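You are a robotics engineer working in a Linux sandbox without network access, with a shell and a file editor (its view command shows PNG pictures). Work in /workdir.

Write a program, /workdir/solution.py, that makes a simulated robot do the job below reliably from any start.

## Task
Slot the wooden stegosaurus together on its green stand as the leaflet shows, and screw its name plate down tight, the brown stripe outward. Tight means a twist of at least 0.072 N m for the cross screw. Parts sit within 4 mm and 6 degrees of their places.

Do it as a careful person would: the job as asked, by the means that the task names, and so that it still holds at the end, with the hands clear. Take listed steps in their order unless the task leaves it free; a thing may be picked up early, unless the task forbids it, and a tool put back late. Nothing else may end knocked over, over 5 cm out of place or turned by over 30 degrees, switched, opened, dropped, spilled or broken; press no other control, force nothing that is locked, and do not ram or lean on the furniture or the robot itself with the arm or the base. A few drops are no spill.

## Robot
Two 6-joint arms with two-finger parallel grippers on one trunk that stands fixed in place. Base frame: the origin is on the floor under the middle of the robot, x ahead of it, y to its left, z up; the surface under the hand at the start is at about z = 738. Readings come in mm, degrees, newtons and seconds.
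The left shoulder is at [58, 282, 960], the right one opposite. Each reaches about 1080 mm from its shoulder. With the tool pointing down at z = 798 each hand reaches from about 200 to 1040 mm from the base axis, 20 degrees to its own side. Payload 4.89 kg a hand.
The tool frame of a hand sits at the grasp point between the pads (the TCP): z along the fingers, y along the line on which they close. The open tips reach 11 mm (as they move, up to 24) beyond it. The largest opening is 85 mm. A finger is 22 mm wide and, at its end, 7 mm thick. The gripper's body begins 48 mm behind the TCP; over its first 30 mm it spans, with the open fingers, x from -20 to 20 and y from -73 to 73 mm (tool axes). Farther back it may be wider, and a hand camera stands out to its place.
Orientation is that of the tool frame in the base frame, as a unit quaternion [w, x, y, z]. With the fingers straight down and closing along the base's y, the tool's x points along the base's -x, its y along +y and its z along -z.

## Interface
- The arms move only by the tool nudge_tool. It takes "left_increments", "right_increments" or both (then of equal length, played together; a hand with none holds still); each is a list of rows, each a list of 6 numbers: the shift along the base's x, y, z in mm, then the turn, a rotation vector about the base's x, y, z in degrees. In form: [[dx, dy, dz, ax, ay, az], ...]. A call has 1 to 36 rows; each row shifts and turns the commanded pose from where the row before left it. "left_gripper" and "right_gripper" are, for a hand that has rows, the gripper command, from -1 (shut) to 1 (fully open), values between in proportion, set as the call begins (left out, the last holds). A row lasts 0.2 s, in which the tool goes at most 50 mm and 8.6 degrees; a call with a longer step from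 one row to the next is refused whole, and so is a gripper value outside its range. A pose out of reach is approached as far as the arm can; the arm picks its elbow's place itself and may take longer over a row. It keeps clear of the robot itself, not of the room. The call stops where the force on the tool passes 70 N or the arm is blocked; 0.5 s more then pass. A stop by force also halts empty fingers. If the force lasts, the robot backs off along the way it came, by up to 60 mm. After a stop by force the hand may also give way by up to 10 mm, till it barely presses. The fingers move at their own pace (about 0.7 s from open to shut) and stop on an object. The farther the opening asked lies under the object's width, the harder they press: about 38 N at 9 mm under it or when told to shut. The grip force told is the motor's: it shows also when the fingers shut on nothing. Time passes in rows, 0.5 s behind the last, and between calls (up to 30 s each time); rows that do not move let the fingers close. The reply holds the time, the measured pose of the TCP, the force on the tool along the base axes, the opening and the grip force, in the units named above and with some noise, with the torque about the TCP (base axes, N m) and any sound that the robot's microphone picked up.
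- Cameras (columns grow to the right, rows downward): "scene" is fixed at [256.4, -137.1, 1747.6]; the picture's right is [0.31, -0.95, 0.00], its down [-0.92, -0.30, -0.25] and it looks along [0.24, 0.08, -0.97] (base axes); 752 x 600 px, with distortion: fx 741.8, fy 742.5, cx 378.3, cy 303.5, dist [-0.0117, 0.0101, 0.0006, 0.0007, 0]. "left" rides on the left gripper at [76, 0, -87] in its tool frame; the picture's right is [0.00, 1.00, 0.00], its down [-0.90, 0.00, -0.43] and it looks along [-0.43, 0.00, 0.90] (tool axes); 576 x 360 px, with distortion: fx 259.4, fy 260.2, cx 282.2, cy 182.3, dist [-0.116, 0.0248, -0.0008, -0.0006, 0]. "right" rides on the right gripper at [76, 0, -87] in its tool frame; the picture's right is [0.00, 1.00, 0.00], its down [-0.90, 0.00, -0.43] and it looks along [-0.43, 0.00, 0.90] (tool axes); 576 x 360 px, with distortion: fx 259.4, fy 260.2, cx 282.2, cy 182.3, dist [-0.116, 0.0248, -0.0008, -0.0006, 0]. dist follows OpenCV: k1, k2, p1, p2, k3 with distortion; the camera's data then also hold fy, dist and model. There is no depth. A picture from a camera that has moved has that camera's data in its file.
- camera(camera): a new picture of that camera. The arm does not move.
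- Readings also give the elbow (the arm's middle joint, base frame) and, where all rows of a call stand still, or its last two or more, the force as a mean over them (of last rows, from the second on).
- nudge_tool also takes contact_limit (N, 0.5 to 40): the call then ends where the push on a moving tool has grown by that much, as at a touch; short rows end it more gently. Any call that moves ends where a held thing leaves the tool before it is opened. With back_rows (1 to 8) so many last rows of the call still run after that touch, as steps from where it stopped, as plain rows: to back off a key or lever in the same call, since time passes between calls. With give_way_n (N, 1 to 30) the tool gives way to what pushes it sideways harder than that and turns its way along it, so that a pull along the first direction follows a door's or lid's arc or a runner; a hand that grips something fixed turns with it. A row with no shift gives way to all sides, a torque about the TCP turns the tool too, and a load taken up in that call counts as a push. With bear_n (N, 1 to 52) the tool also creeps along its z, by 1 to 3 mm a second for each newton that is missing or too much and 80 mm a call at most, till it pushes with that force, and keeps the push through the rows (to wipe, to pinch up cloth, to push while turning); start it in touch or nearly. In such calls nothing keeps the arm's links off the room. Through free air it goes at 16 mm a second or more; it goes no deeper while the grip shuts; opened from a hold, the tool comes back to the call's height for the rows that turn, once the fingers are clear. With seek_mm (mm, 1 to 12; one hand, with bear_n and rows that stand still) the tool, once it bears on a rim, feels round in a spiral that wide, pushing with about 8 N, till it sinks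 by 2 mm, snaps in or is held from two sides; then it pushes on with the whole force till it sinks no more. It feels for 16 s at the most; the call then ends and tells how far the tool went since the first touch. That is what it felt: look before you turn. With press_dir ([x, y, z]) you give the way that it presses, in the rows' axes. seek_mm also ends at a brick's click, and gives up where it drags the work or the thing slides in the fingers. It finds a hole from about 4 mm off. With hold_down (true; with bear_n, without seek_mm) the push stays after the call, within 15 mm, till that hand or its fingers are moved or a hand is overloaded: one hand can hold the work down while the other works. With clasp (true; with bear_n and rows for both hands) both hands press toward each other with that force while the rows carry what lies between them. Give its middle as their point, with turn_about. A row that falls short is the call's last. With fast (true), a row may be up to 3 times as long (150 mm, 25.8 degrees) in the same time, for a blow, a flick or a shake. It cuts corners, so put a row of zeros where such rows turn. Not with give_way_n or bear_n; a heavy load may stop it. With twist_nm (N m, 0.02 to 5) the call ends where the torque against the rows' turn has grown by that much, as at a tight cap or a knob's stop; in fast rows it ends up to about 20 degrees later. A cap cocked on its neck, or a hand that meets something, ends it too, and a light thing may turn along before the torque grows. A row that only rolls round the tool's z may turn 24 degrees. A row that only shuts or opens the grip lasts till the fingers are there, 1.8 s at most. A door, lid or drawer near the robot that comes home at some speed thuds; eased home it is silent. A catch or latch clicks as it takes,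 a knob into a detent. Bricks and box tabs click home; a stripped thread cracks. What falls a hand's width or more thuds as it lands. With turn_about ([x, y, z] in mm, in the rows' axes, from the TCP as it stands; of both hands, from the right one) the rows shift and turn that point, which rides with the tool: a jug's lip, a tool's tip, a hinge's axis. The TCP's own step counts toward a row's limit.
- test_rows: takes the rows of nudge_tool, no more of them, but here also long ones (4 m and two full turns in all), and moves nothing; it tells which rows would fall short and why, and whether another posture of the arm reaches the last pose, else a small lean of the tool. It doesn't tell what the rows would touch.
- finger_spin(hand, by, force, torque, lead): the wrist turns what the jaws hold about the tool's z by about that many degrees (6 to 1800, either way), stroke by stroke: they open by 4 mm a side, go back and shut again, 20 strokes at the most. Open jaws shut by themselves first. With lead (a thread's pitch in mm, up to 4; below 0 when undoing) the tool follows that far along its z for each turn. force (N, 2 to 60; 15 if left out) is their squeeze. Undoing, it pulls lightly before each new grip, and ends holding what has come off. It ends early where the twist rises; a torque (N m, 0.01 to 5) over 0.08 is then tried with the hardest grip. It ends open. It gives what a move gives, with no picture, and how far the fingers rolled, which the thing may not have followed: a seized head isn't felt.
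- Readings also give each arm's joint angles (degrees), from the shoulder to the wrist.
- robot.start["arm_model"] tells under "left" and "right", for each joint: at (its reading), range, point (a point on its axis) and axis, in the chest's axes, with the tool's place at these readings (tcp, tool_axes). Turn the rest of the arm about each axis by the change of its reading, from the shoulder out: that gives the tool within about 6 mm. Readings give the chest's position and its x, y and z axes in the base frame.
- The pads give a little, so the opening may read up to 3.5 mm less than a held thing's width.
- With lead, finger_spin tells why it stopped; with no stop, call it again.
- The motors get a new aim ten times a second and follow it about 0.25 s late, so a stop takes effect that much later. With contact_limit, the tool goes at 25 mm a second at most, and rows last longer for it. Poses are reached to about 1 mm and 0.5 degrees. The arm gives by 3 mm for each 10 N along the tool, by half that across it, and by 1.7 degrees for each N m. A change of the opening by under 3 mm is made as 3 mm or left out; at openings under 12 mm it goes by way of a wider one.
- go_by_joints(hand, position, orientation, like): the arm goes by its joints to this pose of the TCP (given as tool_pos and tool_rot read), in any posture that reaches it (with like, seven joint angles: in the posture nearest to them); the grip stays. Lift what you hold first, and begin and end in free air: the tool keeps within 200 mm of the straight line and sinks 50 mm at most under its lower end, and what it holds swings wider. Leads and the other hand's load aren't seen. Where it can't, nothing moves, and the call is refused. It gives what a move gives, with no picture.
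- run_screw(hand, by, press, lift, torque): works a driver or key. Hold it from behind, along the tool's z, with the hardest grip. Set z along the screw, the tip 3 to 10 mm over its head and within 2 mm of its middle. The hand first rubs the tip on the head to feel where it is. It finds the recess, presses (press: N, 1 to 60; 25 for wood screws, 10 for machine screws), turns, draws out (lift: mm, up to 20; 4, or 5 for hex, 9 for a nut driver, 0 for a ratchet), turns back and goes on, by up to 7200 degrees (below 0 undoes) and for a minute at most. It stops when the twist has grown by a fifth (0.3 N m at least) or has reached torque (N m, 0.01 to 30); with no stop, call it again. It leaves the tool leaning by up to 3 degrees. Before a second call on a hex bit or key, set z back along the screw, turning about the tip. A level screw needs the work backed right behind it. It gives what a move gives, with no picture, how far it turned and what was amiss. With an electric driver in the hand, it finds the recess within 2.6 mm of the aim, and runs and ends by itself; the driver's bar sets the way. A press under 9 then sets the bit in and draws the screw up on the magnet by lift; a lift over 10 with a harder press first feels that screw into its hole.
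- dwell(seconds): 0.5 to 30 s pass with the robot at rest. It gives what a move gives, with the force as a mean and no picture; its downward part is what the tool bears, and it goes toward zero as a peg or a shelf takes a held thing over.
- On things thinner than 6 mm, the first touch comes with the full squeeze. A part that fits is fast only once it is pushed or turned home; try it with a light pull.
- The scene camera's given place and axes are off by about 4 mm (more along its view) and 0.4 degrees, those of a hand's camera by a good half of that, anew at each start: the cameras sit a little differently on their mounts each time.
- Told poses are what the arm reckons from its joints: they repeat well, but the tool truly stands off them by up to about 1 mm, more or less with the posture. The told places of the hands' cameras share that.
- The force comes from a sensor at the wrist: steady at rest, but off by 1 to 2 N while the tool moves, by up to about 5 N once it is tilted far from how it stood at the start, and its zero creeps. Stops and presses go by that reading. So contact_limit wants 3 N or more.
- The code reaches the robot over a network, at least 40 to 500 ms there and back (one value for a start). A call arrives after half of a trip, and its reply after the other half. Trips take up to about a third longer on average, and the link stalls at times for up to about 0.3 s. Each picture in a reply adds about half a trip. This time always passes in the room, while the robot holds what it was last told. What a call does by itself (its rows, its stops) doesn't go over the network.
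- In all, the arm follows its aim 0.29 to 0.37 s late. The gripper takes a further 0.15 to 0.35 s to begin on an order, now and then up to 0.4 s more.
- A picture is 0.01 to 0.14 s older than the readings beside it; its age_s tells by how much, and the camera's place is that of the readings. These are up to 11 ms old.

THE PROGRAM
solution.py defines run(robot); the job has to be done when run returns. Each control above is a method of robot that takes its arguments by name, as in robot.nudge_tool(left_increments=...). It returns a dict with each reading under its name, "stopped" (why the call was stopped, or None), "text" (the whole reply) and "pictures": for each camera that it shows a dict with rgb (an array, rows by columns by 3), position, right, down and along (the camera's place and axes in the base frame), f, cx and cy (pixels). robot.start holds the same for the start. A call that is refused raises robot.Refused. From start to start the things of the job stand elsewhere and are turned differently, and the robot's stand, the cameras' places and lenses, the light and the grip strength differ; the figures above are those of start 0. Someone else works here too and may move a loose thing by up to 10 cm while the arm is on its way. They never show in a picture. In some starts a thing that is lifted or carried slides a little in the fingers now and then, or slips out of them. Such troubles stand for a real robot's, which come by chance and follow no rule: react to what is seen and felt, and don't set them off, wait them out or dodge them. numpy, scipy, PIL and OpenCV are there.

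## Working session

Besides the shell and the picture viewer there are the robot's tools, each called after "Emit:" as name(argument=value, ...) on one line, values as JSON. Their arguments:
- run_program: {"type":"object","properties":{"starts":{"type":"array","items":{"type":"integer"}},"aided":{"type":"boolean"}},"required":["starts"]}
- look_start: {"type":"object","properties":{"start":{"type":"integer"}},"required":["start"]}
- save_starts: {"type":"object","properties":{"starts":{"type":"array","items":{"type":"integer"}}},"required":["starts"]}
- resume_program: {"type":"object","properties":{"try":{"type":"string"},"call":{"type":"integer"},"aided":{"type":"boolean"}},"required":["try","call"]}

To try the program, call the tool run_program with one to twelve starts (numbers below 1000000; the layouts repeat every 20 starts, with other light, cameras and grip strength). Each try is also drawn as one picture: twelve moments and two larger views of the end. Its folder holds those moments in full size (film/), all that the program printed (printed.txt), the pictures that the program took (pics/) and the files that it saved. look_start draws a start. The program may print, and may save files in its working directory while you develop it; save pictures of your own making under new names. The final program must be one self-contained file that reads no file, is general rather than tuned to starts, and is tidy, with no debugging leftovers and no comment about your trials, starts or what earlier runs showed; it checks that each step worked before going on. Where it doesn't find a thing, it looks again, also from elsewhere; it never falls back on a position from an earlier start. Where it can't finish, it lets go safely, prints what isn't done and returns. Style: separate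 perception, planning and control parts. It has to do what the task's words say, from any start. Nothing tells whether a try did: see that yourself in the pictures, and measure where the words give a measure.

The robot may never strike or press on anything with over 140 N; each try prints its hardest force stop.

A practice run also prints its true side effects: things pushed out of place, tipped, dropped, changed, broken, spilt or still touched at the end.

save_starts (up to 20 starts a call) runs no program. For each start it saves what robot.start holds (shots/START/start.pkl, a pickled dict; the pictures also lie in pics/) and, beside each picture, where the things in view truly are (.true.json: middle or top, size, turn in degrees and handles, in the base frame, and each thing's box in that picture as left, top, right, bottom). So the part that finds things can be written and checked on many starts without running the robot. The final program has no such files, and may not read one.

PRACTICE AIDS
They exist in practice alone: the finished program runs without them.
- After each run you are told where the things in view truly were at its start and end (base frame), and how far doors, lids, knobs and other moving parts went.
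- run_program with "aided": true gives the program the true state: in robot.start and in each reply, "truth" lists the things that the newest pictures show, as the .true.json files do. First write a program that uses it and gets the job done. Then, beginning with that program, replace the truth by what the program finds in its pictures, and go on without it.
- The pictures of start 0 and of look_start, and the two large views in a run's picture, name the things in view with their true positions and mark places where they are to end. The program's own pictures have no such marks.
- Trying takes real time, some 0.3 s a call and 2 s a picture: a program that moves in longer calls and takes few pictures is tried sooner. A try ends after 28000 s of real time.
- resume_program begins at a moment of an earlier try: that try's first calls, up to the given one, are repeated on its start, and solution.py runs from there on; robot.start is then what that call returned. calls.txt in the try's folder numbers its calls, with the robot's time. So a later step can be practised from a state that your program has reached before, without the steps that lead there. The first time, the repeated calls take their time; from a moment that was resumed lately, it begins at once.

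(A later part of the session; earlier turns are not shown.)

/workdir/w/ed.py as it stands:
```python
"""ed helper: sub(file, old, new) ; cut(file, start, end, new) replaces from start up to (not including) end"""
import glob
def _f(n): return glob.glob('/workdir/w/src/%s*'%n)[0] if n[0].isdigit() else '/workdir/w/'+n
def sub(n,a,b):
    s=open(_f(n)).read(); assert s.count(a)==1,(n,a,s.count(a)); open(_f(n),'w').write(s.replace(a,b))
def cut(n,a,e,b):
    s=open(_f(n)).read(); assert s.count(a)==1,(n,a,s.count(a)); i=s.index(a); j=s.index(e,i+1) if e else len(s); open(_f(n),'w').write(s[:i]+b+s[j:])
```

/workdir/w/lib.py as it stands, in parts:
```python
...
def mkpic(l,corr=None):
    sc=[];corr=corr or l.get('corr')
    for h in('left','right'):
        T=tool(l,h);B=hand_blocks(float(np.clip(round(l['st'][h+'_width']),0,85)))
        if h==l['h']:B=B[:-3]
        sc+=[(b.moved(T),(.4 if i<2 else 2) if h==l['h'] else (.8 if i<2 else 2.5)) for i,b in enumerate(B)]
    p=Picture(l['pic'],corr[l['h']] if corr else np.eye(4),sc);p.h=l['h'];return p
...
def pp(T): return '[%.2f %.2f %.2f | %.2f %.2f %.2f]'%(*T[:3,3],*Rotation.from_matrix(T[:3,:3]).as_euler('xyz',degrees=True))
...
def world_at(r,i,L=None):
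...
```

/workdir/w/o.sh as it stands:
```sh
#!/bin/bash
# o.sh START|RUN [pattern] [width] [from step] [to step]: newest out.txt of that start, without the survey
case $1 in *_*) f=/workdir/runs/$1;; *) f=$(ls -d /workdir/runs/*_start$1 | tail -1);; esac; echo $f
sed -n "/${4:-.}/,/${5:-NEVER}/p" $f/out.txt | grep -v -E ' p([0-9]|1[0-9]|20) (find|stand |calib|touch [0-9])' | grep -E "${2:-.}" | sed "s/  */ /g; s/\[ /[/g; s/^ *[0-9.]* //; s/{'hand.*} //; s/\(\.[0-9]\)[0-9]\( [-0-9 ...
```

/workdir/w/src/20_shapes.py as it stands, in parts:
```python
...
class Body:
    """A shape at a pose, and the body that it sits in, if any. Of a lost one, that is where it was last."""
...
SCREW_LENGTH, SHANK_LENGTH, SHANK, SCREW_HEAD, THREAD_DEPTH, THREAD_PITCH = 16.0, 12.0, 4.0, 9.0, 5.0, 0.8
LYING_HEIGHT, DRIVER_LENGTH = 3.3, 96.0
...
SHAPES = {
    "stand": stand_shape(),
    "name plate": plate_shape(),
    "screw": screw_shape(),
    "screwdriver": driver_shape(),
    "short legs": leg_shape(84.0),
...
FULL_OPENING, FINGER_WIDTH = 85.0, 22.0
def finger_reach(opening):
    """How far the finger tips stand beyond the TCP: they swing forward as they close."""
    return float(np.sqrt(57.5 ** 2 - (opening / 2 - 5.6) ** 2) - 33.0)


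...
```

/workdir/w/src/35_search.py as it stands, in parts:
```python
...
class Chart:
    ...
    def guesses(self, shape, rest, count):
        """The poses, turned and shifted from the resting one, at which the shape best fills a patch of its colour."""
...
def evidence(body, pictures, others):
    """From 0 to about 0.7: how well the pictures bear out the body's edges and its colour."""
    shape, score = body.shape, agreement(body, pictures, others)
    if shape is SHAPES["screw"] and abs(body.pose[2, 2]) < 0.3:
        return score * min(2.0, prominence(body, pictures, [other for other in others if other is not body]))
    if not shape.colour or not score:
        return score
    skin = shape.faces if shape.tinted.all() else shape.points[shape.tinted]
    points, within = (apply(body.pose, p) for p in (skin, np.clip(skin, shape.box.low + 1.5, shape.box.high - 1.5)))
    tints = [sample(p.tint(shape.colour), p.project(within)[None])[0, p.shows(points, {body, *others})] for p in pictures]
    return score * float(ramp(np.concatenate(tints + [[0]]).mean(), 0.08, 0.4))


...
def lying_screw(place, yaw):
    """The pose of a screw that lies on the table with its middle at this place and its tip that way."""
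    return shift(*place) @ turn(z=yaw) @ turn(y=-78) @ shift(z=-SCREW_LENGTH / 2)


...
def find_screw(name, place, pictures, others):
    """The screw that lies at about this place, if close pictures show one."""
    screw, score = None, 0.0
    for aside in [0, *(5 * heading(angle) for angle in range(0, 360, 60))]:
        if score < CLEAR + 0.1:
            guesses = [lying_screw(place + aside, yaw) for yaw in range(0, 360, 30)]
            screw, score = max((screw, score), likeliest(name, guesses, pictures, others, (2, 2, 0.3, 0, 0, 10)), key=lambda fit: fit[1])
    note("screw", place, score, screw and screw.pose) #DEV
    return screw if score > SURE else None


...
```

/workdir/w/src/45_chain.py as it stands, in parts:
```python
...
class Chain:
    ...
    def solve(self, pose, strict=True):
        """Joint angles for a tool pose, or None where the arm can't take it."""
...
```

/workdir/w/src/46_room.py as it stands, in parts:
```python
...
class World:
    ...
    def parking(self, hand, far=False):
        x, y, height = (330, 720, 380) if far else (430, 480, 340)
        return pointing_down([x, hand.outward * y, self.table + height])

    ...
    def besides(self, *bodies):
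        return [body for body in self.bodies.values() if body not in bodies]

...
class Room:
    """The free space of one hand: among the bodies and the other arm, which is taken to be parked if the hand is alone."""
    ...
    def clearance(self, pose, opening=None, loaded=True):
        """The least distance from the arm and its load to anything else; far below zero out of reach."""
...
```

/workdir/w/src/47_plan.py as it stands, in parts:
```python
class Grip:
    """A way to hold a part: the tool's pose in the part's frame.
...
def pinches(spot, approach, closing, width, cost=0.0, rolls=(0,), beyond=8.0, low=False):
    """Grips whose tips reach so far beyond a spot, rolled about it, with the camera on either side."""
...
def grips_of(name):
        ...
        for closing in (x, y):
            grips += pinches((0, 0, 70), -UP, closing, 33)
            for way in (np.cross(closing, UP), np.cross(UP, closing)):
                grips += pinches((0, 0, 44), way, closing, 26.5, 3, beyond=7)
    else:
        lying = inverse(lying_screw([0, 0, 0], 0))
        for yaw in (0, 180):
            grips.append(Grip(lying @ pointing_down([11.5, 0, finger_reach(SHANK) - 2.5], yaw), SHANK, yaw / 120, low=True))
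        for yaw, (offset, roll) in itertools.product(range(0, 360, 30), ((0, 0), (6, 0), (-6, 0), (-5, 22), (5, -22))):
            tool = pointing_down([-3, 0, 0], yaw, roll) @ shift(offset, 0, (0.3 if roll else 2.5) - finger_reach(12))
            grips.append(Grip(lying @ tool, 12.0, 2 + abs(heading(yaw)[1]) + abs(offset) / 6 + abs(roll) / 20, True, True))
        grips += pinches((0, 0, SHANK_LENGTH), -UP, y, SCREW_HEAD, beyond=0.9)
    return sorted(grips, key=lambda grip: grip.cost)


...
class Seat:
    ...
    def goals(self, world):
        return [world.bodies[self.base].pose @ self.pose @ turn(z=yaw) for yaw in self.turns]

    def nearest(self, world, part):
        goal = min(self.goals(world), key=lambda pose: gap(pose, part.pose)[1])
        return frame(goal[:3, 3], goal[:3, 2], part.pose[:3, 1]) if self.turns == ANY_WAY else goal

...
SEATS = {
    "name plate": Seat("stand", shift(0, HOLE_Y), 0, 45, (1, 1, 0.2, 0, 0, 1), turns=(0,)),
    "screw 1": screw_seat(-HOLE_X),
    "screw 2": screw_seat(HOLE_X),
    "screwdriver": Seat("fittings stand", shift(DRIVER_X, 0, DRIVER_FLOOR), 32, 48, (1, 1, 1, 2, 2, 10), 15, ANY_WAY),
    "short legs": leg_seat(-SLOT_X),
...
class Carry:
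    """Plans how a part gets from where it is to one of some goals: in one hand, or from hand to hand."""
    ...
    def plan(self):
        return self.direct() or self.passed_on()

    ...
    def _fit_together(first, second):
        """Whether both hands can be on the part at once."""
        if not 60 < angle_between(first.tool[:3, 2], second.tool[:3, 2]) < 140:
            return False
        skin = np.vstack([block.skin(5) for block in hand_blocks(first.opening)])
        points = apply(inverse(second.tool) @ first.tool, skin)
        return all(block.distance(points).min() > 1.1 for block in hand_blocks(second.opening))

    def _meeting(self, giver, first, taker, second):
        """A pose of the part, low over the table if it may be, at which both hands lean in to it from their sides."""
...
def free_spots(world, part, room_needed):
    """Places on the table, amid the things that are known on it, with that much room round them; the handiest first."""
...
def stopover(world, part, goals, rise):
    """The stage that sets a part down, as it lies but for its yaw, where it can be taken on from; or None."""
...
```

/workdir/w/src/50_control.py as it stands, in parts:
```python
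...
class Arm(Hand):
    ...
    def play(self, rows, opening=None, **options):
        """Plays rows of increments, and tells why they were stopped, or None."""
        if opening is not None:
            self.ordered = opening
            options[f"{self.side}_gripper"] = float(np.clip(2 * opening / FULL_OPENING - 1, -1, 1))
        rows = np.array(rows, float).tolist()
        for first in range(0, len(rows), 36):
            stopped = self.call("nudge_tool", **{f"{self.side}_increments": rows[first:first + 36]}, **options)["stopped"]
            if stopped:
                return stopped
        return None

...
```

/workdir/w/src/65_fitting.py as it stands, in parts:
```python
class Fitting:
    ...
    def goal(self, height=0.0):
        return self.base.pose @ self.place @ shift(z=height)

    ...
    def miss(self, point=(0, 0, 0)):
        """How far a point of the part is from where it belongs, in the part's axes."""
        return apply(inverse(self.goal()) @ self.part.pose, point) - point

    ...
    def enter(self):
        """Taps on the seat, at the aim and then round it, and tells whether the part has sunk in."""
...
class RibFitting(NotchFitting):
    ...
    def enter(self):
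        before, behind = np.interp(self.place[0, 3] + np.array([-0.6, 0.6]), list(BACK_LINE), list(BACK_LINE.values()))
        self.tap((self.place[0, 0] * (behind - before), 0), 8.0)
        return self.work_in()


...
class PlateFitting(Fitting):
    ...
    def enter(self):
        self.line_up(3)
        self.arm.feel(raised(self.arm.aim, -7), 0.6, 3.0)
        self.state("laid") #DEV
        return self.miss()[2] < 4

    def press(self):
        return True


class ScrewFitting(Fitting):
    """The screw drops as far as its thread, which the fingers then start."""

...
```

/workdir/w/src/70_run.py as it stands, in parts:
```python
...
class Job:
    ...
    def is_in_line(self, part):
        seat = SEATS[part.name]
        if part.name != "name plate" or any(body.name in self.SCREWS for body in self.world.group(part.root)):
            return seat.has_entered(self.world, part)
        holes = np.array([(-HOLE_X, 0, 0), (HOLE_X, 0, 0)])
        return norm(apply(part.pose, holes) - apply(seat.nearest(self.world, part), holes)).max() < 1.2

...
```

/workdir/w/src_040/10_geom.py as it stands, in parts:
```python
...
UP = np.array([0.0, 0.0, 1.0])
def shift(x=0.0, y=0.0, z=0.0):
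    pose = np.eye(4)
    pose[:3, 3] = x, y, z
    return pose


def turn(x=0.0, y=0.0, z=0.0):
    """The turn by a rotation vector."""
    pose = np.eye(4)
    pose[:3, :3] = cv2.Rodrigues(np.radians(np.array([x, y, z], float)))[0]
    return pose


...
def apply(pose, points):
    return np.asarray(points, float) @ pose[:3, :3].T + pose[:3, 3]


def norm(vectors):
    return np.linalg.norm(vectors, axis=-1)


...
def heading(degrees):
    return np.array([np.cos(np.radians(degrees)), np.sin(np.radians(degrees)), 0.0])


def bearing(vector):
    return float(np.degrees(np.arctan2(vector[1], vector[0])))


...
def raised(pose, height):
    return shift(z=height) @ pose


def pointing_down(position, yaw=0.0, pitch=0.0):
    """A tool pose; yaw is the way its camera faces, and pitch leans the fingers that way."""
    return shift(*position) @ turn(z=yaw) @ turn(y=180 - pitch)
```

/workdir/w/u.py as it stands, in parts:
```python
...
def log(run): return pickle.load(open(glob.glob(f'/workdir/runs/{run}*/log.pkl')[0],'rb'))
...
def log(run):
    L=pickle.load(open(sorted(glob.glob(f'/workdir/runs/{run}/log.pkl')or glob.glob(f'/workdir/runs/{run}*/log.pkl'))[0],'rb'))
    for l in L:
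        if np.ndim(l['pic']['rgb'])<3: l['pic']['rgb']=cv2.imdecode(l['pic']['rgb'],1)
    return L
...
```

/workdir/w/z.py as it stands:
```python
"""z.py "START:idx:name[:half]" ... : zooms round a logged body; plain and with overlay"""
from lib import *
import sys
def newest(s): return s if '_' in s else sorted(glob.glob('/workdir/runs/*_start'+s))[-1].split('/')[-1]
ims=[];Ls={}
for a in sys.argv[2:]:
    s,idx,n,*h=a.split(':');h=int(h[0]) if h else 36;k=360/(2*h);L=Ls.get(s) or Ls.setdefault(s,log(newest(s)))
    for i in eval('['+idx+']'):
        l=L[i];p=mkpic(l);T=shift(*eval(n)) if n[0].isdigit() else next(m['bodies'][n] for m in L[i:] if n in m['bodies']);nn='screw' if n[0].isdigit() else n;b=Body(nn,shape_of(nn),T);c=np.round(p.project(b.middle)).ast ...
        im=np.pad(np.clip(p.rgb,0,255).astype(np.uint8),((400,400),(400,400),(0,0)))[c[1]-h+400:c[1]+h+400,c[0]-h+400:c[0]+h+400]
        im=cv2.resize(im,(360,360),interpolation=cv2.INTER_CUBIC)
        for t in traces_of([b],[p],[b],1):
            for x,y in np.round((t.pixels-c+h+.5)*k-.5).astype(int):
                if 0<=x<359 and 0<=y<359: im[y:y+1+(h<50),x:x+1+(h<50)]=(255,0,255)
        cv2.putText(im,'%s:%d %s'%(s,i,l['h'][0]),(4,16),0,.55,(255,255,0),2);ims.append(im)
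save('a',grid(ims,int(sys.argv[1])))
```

View /workdir/w/a.png

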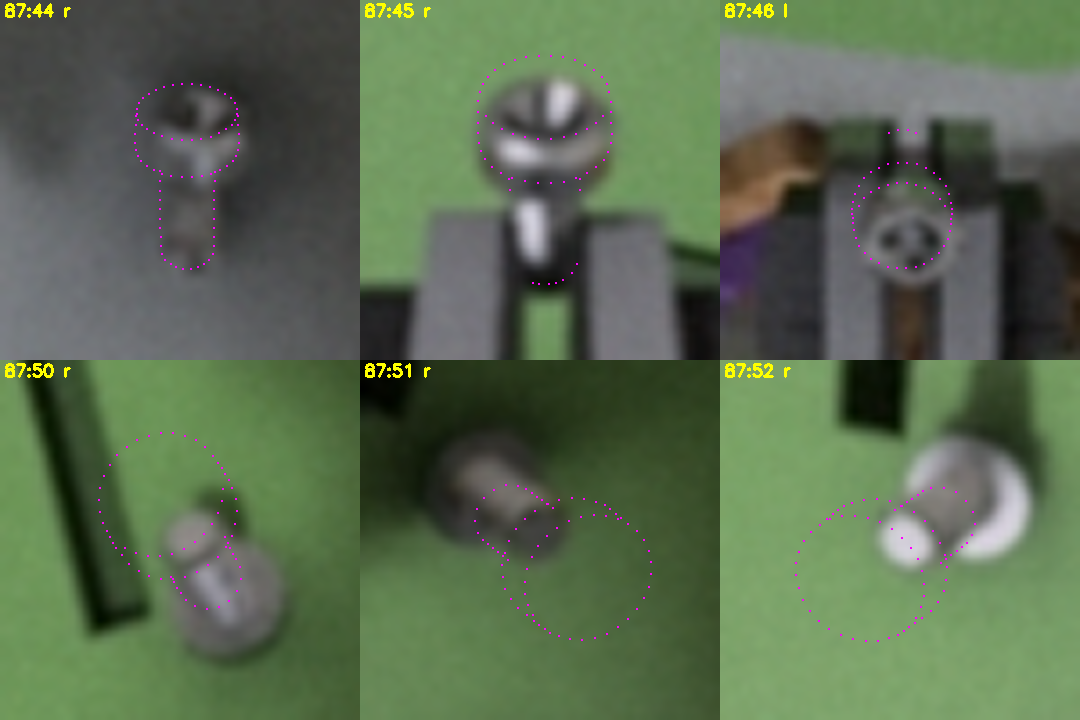

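```bash
cd /workdir/w; grep -n "def save" -A2 u.py; cat > t42.py <<'EOF'
from lib import *
L=log('042_start89');w=world_at('042_start89',len(L)-1,L);p=w.enter(Body('screw 1',SHAPES['screw'],lying_screw([499,6,w.table+3.3],-31.3)))
print(list(w.bodies));seat=SEATS['screw 1'];c=Carry(w,p,seat.goals(w),seat.rise)
print([(h.side,round(g.width),c.taking(h,g),c.putting(h,g)[0]) for h,g in c.options if not g.rough])
G=[g for g in grips_of('screw 1') if not g.rough];print([(a.width,b.width,Carry._fit_together(a,b)) for a in G for b in G if a.width<b.width])
print([c._meeting(w.hands[i],a,w.hands[1-i],b) is not None for i in (0,1) for a in G for b in G if a.width<b.width])
print(np.round(free_spots(w,p,p.shape.radius+15)[:8]));s=stopover(w,p,seat.goals(w),seat.rise);print(s and pp(s.pose))
EOF
python t42.py; ./o.sh 89 "STEP|TROUB| screw \[|>" 150 | head -20; grep -E "find |calib" ../runs/042_start89/out.txt | cut -c1-110
```

```text
16:def save(n,im): cv2.imwrite('/workdir/w/'+n+'.png',np.clip(im,0,255).astype(np.uint8)[:,:,::-1] if im.ndim==3 else im)
17-def grid(ims,n):
18-    h=max(i.shape[0] for i in ims);w=max(i.shape[1] for i in ims)
['stand', 'leaflet', 'backbone', 'backbone rest', 'orange rib', 'yellow rib', 'red rib', 'blue rib', 'tail spikes', 'long rack', 'short rack', 'tall legs', 'short legs', 'screwdriver', 'fittings stand', 'name plate', 'head', 'screw 1']
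[('left', 4, np.float64(0.0038937981147054756), np.float64(inf)), ('right', 4, np.float64(0.30902994549323837), inf), ('left', 9, inf, np.float64(0.03797381661399456)), ('right', 9, inf, np.float64(0.047039473859662166)), ('left', 9, inf, np.float64(0.0379738166139947)), ('right', 9, inf, np.float64(0.047039473859662166)), ('left', 4, inf, np.float64(inf)), ('right', 4, np.float64(0.5909700545067613), inf)]
[(4.0, 9.0, True), (4.0, 9.0, False), (4.0, 9.0, True), (4.0, 9.0, True)]
[True, True, True, True, True, True, True, True]
[[ 498.   27.  730.]
 [ 437.   12.  730.]
 [ 357.   17.  730.]
 [ 333.  -41.  730.]
 [ 521. -215.  730.]
 [ 496. -293.  730.]
 [ 299.   41.  730.]
 [ 270.  -77.  730.]]
[502.23 33.82 731.75 | -0.00 -78.00 58.70]
/workdir/runs/042_start89
c0 p0 STEP survey kit
c56 p20 STEP fit name plate
c82 p24 TROUBLE the name plate doesn't sit right
c83 p24 STEP fit name plate
c108 p28 TROUBLE the name plate doesn't sit right
c110 p28 STEP fit name plate
c136 p32 TROUBLE the name plate doesn't sit right
c138 p32 STEP fit name plate
c160 p36 STEP find screw 1
c164 p38 screw [227.9 -331.8 733.0] 0.73 [232.4 -322.4 731.3 | -0.0 -78.0 61.8]
c164 p38 TRUTH oss screw [229 -329 734] y107 t78 rel[224. -172. -12.]; oss screw [432 6 734] y11 t78 rel[-134. -11. -12.]
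c164 p38 STEP find screw 2
c170 p41 screw [428.9 8.6 733.0] 0.01 [431.1 7.8 731.4 | 0.0 -78.0 31.7]
c170 p41 TRUTH oss screw [229 -329 734] y107 t78 rel[224. -172. -12.]; oss screw [499 6 734] y-110 t78 rel[-142. 55. -12.]
c174 p42 > nudge_tool {} ["right hand out of reach, approached as far as the arm can: row 6 (row 6: the arm would meet the robot's body; short by 2.0 
c175 p42 > nudge_tool {} ["right hand out of reach, approached as far as the arm can: row 8 (row 8: the arm would meet the robot's body; short by 1.0 
c175 p42 screw [169.4 -21.3 733.0] 0.08 [174.3 -23.9 731.4 | 0.0 -78.0 1.0]
c180 p44 > nudge_tool {} ["right hand out of reach, approached as far as the arm can: row 21 (row 21: the arm would meet the robot's body; short by 1.
c180 p44 screw [209.9 -54.3 733.0] 0.04 [204.0 -55.3 731.3 | 0.0 -78.0 -96.9]
  27.1 c15 p6 calibrated [427.38 -127.46 746.61 | 0.00 0.00 -96.73] [0.42 -1.48 -3.00 | -0.20 -0.04 -0.05] [0.
  39.4 c21 p6 calibrated [427.39 -127.46 746.27 | 0.00 0.00 -96.69] [0.45 -1.86 -2.75 | -0.25 -0.04 -0.09] [0.
  76.4 c42 p16 calibrated [426.91 -128.31 745.13 | 0.00 0.00 -96.64] [-2.95 -0.26 -0.35 | -0.04 -0.04 0.14] [0
  89.4 c48 p16 calibrated [426.90 -128.37 745.77 | 0.00 0.00 -96.68] [-3.07 0.03 -0.95 | -0.04 -0.03 0.20] [0.
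  99.8 c56 p20 find leaflet 0.50 [682.55 -196.44 729.96 | 0.00 0.00 -91.36]
  99.8 c56 p20 find backbone 0.48 [559.63 -102.44 741.86 | 0.00 0.00 -90.90]
  99.8 c56 p20 find backbone rest 0.51 [559.95 -102.29 730.02 | 0.00 0.00 -90.86]
  99.8 c56 p20 find orange rib 0.40 [417.94 -361.84 733.96 | 0.00 0.00 156.39]
  99.8 c56 p20 find yellow rib 0.49 [431.68 115.63 734.01 | 0.00 0.00 0.82]
  99.8 c56 p20 find red rib 0.50 [385.57 115.42 733.92 | 0.00 0.00 0.83]
  99.8 c56 p20 find blue rib 0.45 [339.50 114.91 733.95 | 0.00 0.00 -177.74]
  99.8 c56 p20 find tail spikes 0.47 [375.28 -343.77 733.71 | 0.00 0.00 -21.74]
  99.8 c56 p20 find long rack 0.61 [408.70 115.42 729.75 | 0.00 0.00 0.43]
  99.8 c56 p20 find short rack 0.58 [418.22 -362.55 729.59 | 0.00 0.00 -23.09]
  99.8 c56 p20 find tall legs 0.57 [477.91 116.22 733.85 | 0.00 0.00 0.54]
  99.8 c56 p20 find short legs 0.44 [459.74 -379.73 733.98 | 0.00 0.00 -23.25]
  99.8 c56 p20 find screwdriver 0.41 [297.25 -349.75 732.55 | 0.00 0.00 89.41]
  99.8 c56 p20 find fittings stand 0.52 [309.95 -239.74 729.97 | 0.00 0.00 -96.18]
  99.8 c56 p20 find name plate 0.48 [320.42 -143.63 750.11 | 0.00 0.00 -96.06]
  99.8 c56 p20 find head 0.61 [267.75 -6.84 729.85 | 0.00 0.00 -157.65]
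 324.7 c160 p36 STEP find screw 1
 334.2 c164 p38 STEP find screw 2
```

```bash
cd /workdir/w; cat > t42.py <<'EOF'
from lib import *
L=log('042_start89');w=world_at('042_start89',len(L)-1,L);p=w.bodies['screw 1'];a,b=w.hands;print(a.chain.limits.T,b.chain.limits.T,pp(p.pose))
for far in (0,1):
  b.pose=w.parking(b,far);room=Room(w,a,without=[p]);R=[]
  for g in grips_of('screw 1'):
    T=raised(p.pose@g.tool,2)
    if T[2,2]<-.9: R.append((round(room.clearance(T,g.opening,False),1),round(room.clearance(raised(T,40),g.opening,False),1),g.rough,round(bearing(T[:3,1])),a.chain.solve(T,False).round()))
  print(far,*sorted(R,key=lambda r:-r[0])[:3],*R[:2],sep='\n')
EOF
python t42.py; ./o.sh 89 "grasp|sighted|lined|laid|seated|TRUTH|hover" 150 "STEP fit name" "STEP find"; for s in 82 70 71 72; do ./o.sh $s "TROUBLE|sidled|rub 1 |hangs|started|bear tail|left the tool|slack|reach" 130; done
```

```text
[[-165.  -90.    7.  -61.   25. -170.]
 [ 165.  107.  157.  268.  150.  170.]] [[-165.  -90.    7.  -61.   25. -170.]
 [ 165.  107.  157.  268.  150.  170.]] [232.42 -322.49 731.37 | -0.00 -78.00 61.89]
0
(-5.4, -8.9, True, 32, array([66., 65., 43., 86., 87.,  8.]))
(-6.5, 16.9, True, -118, array([  63.,   60.,   53.,   95.,   78., -147.]))
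(-6.7, 4.8, True, -58, array([ 60.,  51.,  79., 130.,  68., -88.]))
(-41.2, -37.2, False, 152, array([ 67.,  51.,  75., 126.,  90., 128.]))
(-41.2, -37.2, False, -28, array([ 67.,  51.,  75., 126.,  90., -52.]))
1
(-6.7, -19.0, True, -58, array([ 60.,  51.,  79., 130.,  68., -88.]))
(-7.0, -21.4, True, -28, array([ 61.,  48.,  88., 148.,  72., -55.]))
(-9.7, -29.2, True, 2, array([ 65.,  48.,  92., 160.,  81., -22.]))
(-61.7, -68.1, False, 152, array([ 67.,  51.,  75., 126.,  90., 128.]))
(-61.7, -68.1, False, -28, array([ 67.,  51.,  75., 126.,  90., -52.]))
/workdir/runs/042_start89
c60 p21 hover name plate 0.54 [320.7 -142.8 750.2 | 0.0 -0.0 -96.2] [-0.8 0.1 0.1 | 0.0 -0.0 -0.2]
c60 p21 TRUTH ame plate [320 -144 752] y-96 t0 rel[29. -104. 6.]
c66 p21 grasp name plate 22.1 22 [0.4 -0.2 0. ]
c70 p22 sighted [-1.0 -0.2 1.9 | -0.0 0.8 -0.0] [0.4 0.5]
c72 p23 sighted [0.7 -0.0 -1.2 | 0.0 -0.8 0.0] [0.4 0.5]
c78 p23 lined 4 [0.2 -0.2 3.2 | -0.1 0.1 0.2] [-0.2 0. -0.2]
c79 p23 laid [0.4 -0.2 1.4 | -0.1 0.1 0.2] [-0.5 -0.6 0.3]
c82 p24 seated name plate 0.59 [-0.1 0.0 1.4 | -0.1 0.1 0.4]
c82 p24 TRUTH ame plate [384 -124 748] y-96 t0 rel[1. -43. 2.]
c87 p25 hover name plate 0.51 [384.0 -123.3 747.5 | -0.1 0.0 -96.3] [1.0 -0.7 -0.2 | 0.0 0.0 -0.0]
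c87 p25 TRUTH ame plate [384 -124 748] y-96 t0 rel[1. -43. 2.]
c93 p25 grasp name plate 22.1 22 [-1.1 0.4 0.6]
c97 p26 sighted [1.2 -0.3 0.0 | -0.0 -0.8 0.1] [0.4 0.7]
c99 p27 sighted [-0.1 0.3 -0.0 | 0.0 0.2 0.0] [0.4 0.7 ]
c104 p27 lined 3 [-0.3 0.1 3.0 | -0.1 -0.3 -0.1] [-0.3 0.1 -0.1]
c105 p27 laid [-0.1 -0.0 0.9 | -0.3 -0.3 -0.1] [-0.5 0.1 -0.1]
c108 p28 seated name plate 0.63 [-1.0 0.8 1.2 | -0.3 -0.3 -0.3]
c108 p28 TRUTH ame plate [385 -122 748] y-97 t0 rel[-1. -42. 2.]
c114 p29 hover name plate 0.54 [385.7 -121.3 747.2 | -0.3 -0.2 -97.0] [-1.2 0.8 0.2 | 0.0 0.0 -0.0]
c114 p29 TRUTH ame plate [385 -122 748] y-97 t0 rel[-1. -42. 2.]
c120 p29 grasp name plate 22.1 22 [-0.3 -0.3 1. ]
c124 p30 sighted [-1.2 -0.3 0.1 | -0.0 0.7 0.0] [0.5 0.6]
c126 p31 sighted [0.5 0.3 -0.1 | 0.0 0.1 -0.1] [0.4 0.6]
c132 p31 lined 4 [0.1 -0.7 2.4 | -0.2 0.1 -0.1] [0.1 0. -0.1]
c133 p31 laid [0.0 -0.7 2.0 | -0.2 0.1 -0.1] [-0.1 -0.2 0.2]
c136 p32 seated name plate 0.58 [0.5 -1.2 1.7 | -0.2 0.1 0.1]
c136 p32 TRUTH ame plate [383 -125 748] y-97 t0 rel[2. -44. 2.]
c142 p33 hover name plate 0.62 [383.0 -123.6 747.8 | -0.2 0.2 -96.5] [0.7 -0.4 -0.1 | 0.0 0.1 -0.0]
c142 p33 TRUTH ame plate [383 -125 748] y-97 t0 rel[2. -44. 2.]
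c148 p33 grasp name plate 22.1 22 [-0.9 0.3 -0.2]
c152 p34 sighted [-0.0 -0.1 0.3 | 0.0 0.4 0.1] [0.4 0.6]
c154 p35 sighted [0.1 -0.1 0.0 | -0.0 0.1 -0.1] [0.3 0.6]
c156 p35 lined 0 [0.1 -0.0 3.3 | 0.0 0.1 -0.1] [0.4 0.5 -0.3]
c157 p35 laid [0.2 0.0 2.0 | 0.0 0.1 -0.1] [0.3 0.1 -0.5]
c160 p36 seated name plate 0.63 [0.1 0.6 0.0 | 0.0 0.0 0.0]
c160 p36 TRUTH ame plate [385 -124 748] y-97 t0 rel[1. -42. 2.]
/workdir/runs/042_start82
c88 p28 > nudge_tool {} ["right hand out of reach, approached as far as the arm can: row 4 (row 4: the arm would meet the robot's 
c89 p28 > nudge_tool {} ["right hand out of reach, approached as far as the arm can: row 6 (row 6: the arm would meet the robot's 
c192 p67 > nudge_tool {} ['stopped in row 5 (right hand): the held thing left the tool; the commanded pose is now the measured one
c192 p67 TROUBLE the screw 1 isn't where it was
c229 p80 > nudge_tool {} ['stopped in row 5 (left hand): the held thing left the tool; the commanded pose is now the measured one'
c229 p80 TROUBLE the screw 1 isn't where it was
c393 p116 STEP reach backbone
c477 p141 sidled 0.0 [6, -6] [0.1 0.9 11.9 | 0.6 -1.5 0.0] [0.1 0. -0.9]
c483 p143 sidled -1.5 [6, -6] [0.5 -0.7 11.9 | 0.4 -1.9 0.1] [0.9 0. -1.2]
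c518 p154 rub 1 [0.1 -0.9 10.6 | -0.2 -0.3 -0.2] [-1.2 0.6 6.2]
c665 p196 rub 1 [0.4 0.0 10.7 | 1.0 -0.0 -0.2] [-1.3 1. 6.3]
c677 p197 started [-0.1 -0.5 5.8 | -0.1 -0.1 -0.3] [0.5 2.8 -4.9]
c684 p197 bear tail spikes right [-0.0 0.2 43.2 | 179.9 0.6 -90.0] [0.4 -0.1 -17.0] [0.7 -0.4 14.5]
c695 p201 TROUBLE the head isn't where it was
/workdir/runs/042_start70
c234 p56 hangs [1.3 -0.8 -0.7] [0.7 0.1 -1.8]
c274 p67 STEP reach backbone
c436 p108 rub 1 [-0.2 0.2 7.4 | 0.7 0.2 -0.0] [-0.6 1.9 4.1]
c540 p138 sidled -0.0 [6, -6] [0.7 -0.0 14.2 | -2.8 -0.9 0.0] [1.3 -0.2 -0.9]
c543 p139 started [-0.0 -0.6 7.3 | -2.7 -0.7 -0.1] [-1.2 0.9 3.3]
c550 p139 bear tail spikes left [-0.3 0.2 43.2 | -179.0 -0.5 90.0] [1.5 -0.3 -19.2] [0. 0.4 12.9]
c568 p142 bear tail spikes left [-0.6 -0.8 43.2 | -178.4 1.9 90.0] [1.0 -0.0 -15.6] [-1.7 1.6 15.2]
/workdir/runs/042_start71
c234 p49 slack -0.1 0.00
c271 p60 STEP reach backbone
c376 p87 sidled 0.0 [6, -6] [0.3 1.4 13.3 | 0.8 -0.8 0.2] [1.8 -0.3 0.3]
c382 p89 sidled -1.5 [6, -6] [0.3 -1.2 13.1 | 0.8 -0.7 -0.1] [1. 0. -0.7]
c534 p131 started [-0.9 -0.0 5.3 | 0.0 0.1 0.0] [1.3 0.7 -0.9]
c541 p131 bear tail spikes right [-0.0 -0.4 43.2 | -179.9 1.0 90.0] [1.0 0.2 -17.9] [-0.2 -1.9 15.2]
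/workdir/runs/042_start72
c208 p48 slack -0.1 -0.01
c254 p60 STEP reach backbone
c447 p118 rub 1 [-1.0 -0.1 12.0 | -0.1 0.8 0.2] [0.4 -0.5 4.3]
c522 p146 started [0.6 0.2 6.0 | -0.0 0.0 0.0] [1.7 -0.5 -1.3]
c529 p146 bear tail spikes right [0.0 -0.1 43.2 | 179.9 0.2 90.0] [0.7 0.0 -18.1 ] [-0.8 -1. 14.7]
```

```bash
cd /workdir/w; grep -E "^c(18[89]|19[0-2]|22[5-9]) " ../runs/042_start82/calls.log | sed 's/_increments//' | cut -c1-190; cat > e2.py <<'EOF'
from ed import *
sub('70',"return norm(apply(part.pose, holes) - apply(seat.nearest(self.world, part), holes)).max() < 1.2","return norm((apply(part.pose, holes) - apply(seat.nearest(self.world, part), holes))[:, :2]).max() < 1.2")
sub('65',"""        return self.miss()[2] < 4

    def press(self):
        return True
""","""        return self.miss()[2] < 4

    def press(self):
        return True

    def finish(self):
        self.part.pose = self.goal()
""")
sub('35',"if shape is SHAPES[\"screw\"] and abs(body.pose[2, 2]) < 0.3:","if shape is SHAPES[\"screw\"] and body.pose[2, 2] < 0.3:")
sub('35',"guesses = [lying_screw(place + aside, yaw) for yaw in range(0, 360, 30)]\n","guesses = [lying_screw(place + aside, yaw) for yaw in range(0, 360, 30)]\n            guesses.append(raised(shift(*place + aside) @ turn(x=180), SCREW_LENGTH - LYING_HEIGHT))\n")
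sub('35','"""The screw that lies at about this place, if close pictures show one."""','"""The screw that lies, or stands on its head, at about this place, if close pictures show one."""')
cut('47',"        for yaw, (offset, roll) in itertools","        grips += pinches((0, 0, SHANK_LENGTH), -UP","""        slants = ((0, 0, 2.5), (6, 0, 2.5), (-6, 0, 2.5), (-5, 22, 0.3), (5, -22, 0.3), (-9.2, 42, 2), (9.2, -42, 2))
        for yaw, (offset, roll, beyond) in itertools.product(range(0, 360, 30), slants):
            tool = pointing_down([-3, 0, 0], yaw, roll) @ shift(offset, 0, beyond - finger_reach(12))
            grips.append(Grip(lying @ tool, 12.0, 2 + abs(heading(yaw)[1]) + abs(offset) / 6 + abs(roll) / 20, True, True))
        for grip in pinches((0, 0, SHANK_LENGTH - 3.5), UP, y, SHANK, rolls=(46,), beyond=0):
            grips.append(Grip(grip.tool @ shift(-FINGER_WIDTH / 2 * np.sign(grip.tool[2, 0])), SHANK, grip.cost))
""")
EOF
python e2.py; cat > t42.py <<'EOF'
from lib import *
L=log('042_start89');w=world_at('042_start89',len(L)-1,L);p=w.bodies['screw 1'];seat=SEATS['screw 1']
s=stopover(w,p,seat.goals(w),seat.rise);print(s and (s.hand.side,pp(p.pose@s.grip.tool),pp(s.pose),s.hand.chain.solve(p.pose@s.grip.tool)))
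L=log('042_start87');w=world_at('042_start87',52,L);B=w.besides(w.bodies['screw 2']);b=find_screw('screw 2',np.array([531,-123,w.table+16+LYING_HEIGHT]),[mkpic(l) for l in L[50:53]],B);print(pp(b.pose),evidence(b,[mkpic(l) for l in L[50:53]],B))
p=w.enter(b);seat=SEATS['screw 2'];pl=Carry(w,p,seat.goals(w),seat.rise).plan();print(pl and [(x.hand.side,pp(x.grip.tool),pp(x.pose@x.grip.tool)) for x in pl])
G=[g for g in grips_of('screw 1') if not g.rough];print([(Carry._fit_together(a,b)) for a in G for b in G if a.width<b.width])
EOF
python t42.py
```

```text
c188 nudge_tool right {'right': [0.3, 0.0, -26.0, -0.0, 0.0, 0.0, 10], 'contact_limit': 4.0} [522.1, -3.9, 758.5] [0.6, -0.1, 0.1] [0.01, 0.1, 0.0] 17.2 None None
c189 nudge_tool right {'right': [1.5, -0.1, -5.8, -0.2, 0.0, 0.0, 7], 'contact_limit': 3.0} [523.5, -4.0, 755.8] [0.3, 0.2, 0.3] [-0.03, 0.06, 0.0] 17.2 stopped in row 5 (right hand): the fo
c190 nudge_tool right {'right': [0.6, -0.0, 0.3, -0.1, 0.0, 0.0, 1]} [524.6, -3.7, 755.9] [0.4, 0.3, 0.6] [0.0, 0.05, -0.02] 17.2 None None
c191 nudge_tool right {'right': [0.0, 0.0, 0.0, 0.0, 0.0, 0.0, 1], 'right_gripper': -1.0} [524.1, -4.0, 755.9] [0.6, -0.1, -0.2] [0.0, 0.08, -0.01] 3.9 None None
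c192 nudge_tool right {'right': [0.2, -0.1, 16.0, -0.3, -0.2, -0.0, 5]} [524.5, -4.0, 772.4] [0.3, 0.1, -0.3] [-0.01, 0.04, -0.02] 0.0 stopped in row 5 (right hand): the held thing left the 
c225 nudge_tool left {'left': [0.1, -0.1, -27.0, -0.0, -0.0, -0.0, 10], 'contact_limit': 4.0} [524.2, -0.5, 759.2] [0.2, -0.9, -0.2] [0.12, 0.06, 0.03] 16.4 None None
c226 nudge_tool left {'left': [0.1, -0.0, -6.2, -0.0, -0.0, -0.0, 8], 'contact_limit': 3.0} [524.3, -0.6, 755.6] [-0.1, -1.5, -0.4] [0.23, 0.03, 0.03] 16.4 stopped in row 6 (left hand): the 
c227 nudge_tool left {'left': [0.1, -0.0, 0.3, -0.0, -0.1, -0.0, 1]} [524.3, -0.6, 755.6] [0.1, -1.3, -0.8] [0.18, 0.04, 0.03] 16.4 None None
c228 nudge_tool left {'left': [0.0, 0.0, 0.0, 0.0, 0.0, 0.0, 1], 'left_gripper': -1.0} [524.3, -0.6, 755.6] [0.0, -1.3, -0.7] [0.18, 0.02, 0.03] 3.9 None None
c229 nudge_tool left {'left': [-0.3, 0.1, 15.9, 0.0, 0.1, 0.0, 5]} [524.0, -0.4, 772.2] [0.2, -0.3, -1.0] [0.02, 0.04, 0.02] 0.0 stopped in row 5 (left hand): the held thing left the tool; t
None
[529.50 -125.26 772.95 | 180.00 0.00 -0.96] 0.6274383250546168
[('right', '[9.90 0.00 -16.35 | 0.00 46.00 180.00]', '[528.06 -152.97 925.28 | 180.00 67.00 -90.00]'), ('left', '[0.00 0.00 35.59 | 180.00 0.00 180.00]', '[477.53 -208.92 789.84 | 179.93 0.03 121.94]')]
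[True, False, True, True, True, True, True, True, True, True, True, True]
```

```bash
cd /workdir/w; ./o.sh 82 "hover|TRUTH|grasp|low|plan|stopover| screw \[" 175 "STEP fit screw 1" "offered" | sed 's/rel\[[^]]*\]//g'; python z.py 4 "82:63,64,65,66:screw 1:25" "82:76,77,78,79:screw 1:25"
```

```text
/workdir/runs/042_start82
c95 p31 stopover left [20.8 0.0 15.5 | -102.0 0.0 90.0] [522.6 -3.1 733.1 | 0.0 -78.0 81.2]
c99 p32 hover screw 1 0.75 [601.1 -37.3 732.7 | -0.0 -77.9 -9.4] [-0.1 -0.0 0.4 | -0.7 0.0 -0.1]
c99 p32 TRUTH oss screw [593 -36 735] y-62 t78 ; oss screw [439 -41 735] y-60 t78 
c102 p32 low -0.16
c104 p32 grasp screw 1 16.4 12.00 [-0.1 -0.2 -0.3]
c124 p38 screw [533.5 -266.5 750.2] 0.09 [536.4 -267.3 748.6 | -0.0 -78.0 36.3]
c124 p38 TRUTH oss screw [522 -15 735] y29 t78 ; oss screw [439 -41 735] y-60 t78 
c130 p41 screw [405.1 -81.3 750.2] 0.04 [397.1 -68.2 748.5 | 0.0 -78.0 123.8]
c130 p41 TRUTH oss screw [522 -15 735] y29 t78 ; oss screw [439 -41 735] y-60 t78 
c137 p44 screw [384.6 174.1 749.0] 0.21 [383.6 162.4 747.4 | -0.0 -78.0 -149.5]
c137 p44 TRUTH oss screw [522 -15 735] y29 t78 ; oss screw [439 -41 735] y-60 t78 
c143 p47 screw [372.3 155.2 749.0] 0.07 [378.2 156.0 747.4 | 0.0 -78.0 91.5]
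c143 p47 TRUTH oss screw [522 -15 735] y29 t78 ; oss screw [439 -41 735] y-60 t78 
c149 p50 screw [458.8 -372.2 748.4] 0.01 [448.4 -377.9 746.7 | 0.0 -78.0 176.7]
c149 p50 TRUTH oss screw [522 -15 735] y29 t78 ; oss screw [439 -41 735] y-60 t78 
c177 p63 screw [520.4 -73.4 750.2] 0.03 [520.8 -71.1 748.6 | -0.0 -78.0 125.6]
c177 p63 TRUTH oss screw [522 -15 735] y29 t78 ; oss screw [439 -41 735] y-60 t78 
c183 p66 screw [521.1 -16.1 734.4] 0.62 [522.6 -6.8 732.8 | -0.0 -78.0 83.4]
c183 p66 TRUTH oss screw [522 -15 735] y29 t78 ; oss screw [439 -41 735] y-60 t78 
c183 p66 plan screw 1 right [23.8 0.0 1.3 | 180.0 -78.0 180.0] 0.00 left [0.0 0.0 35.0 | 180.0 0.0 180.0] 0.00
c186 p67 hover screw 1 0.58 [522.8 -7.5 732.8 | -0.0 -77.9 82.0] [-0.1 -0.2 0.7 | -1.4 0.0 -0.3]
c186 p67 TRUTH oss screw [522 -15 735] y29 t78 ; oss screw [439 -41 735] y-60 t78 
c189 p67 low 0.44
c191 p67 grasp screw 1 3.9 4.00 [0.6 -0.1 -0.2]
c206 p73 screw [333.6 -217.9 738.0] 0.04 [326.6 -210.7 736.3 | 0.0 -78.0 92.2]
c206 p73 TRUTH oss screw [523 -12 735] y29 t78 ; oss screw [439 -41 735] y-60 t78 
c212 p76 screw [335.6 -189.5 738.0] 0.04 [328.0 -196.6 736.3 | 0.0 -78.0 -93.9]
c212 p76 TRUTH oss screw [523 -12 735] y29 t78 ; oss screw [439 -41 735] y-60 t78 
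c219 p79 screw [523.2 -13.2 734.4] 0.66 [524.4 -3.9 732.8 | 0.0 -78.0 82.6]
c219 p79 TRUTH oss screw [523 -12 735] y29 t78 ; oss screw [439 -41 735] y-60 t78 
c219 p79 plan screw 1 left [23.8 0.0 1.3 | 180.0 -78.0 180.0] 0.00 right [0.0 0.0 35.0 | 180.0 0.0 180.0] 0.00
c223 p80 hover screw 1 1.02 [523.2 -4.1 732.8 | -0.0 -78.0 81.5] [-0.1 1.1 0.3 | -1.0 0.0 -0.2]
c223 p80 TRUTH oss screw [523 -12 735] y29 t78 ; oss screw [439 -41 735] y-60 t78 
c226 p80 low 0.59
c228 p80 grasp screw 1 3.9 4.00 [0. -1.3 -0.7]
c243 p86 screw [524.8 -5.0 734.4] 0.68 [527.0 3.1 732.8 | -0.0 -78.0 72.1]
c243 p86 TRUTH oss screw [524 -4 735] y24 t78 ; oss screw [439 -41 735] y-60 t78 
c243 p86 plan screw 1 right [23.8 0.0 1.3 | 180.0 -78.0 180.0] 0.00 left [0.0 0.0 35.0 | 180.0 0.0 180.0] 0.00
c246 p87 hover screw 1 0.62 [526.8 2.8 732.7 | 0.0 -78.0 76.0] [-0.0 0.1 0.3 | 3.7 -0.0 0.7]
c246 p87 TRUTH oss screw [524 -4 735] y24 t78 ; oss screw [439 -41 735] y-60 t78 
c249 p87 low 0.28
c251 p87 grasp screw 1 3.9 4.00 [0.7 -0.3 0.1]
```

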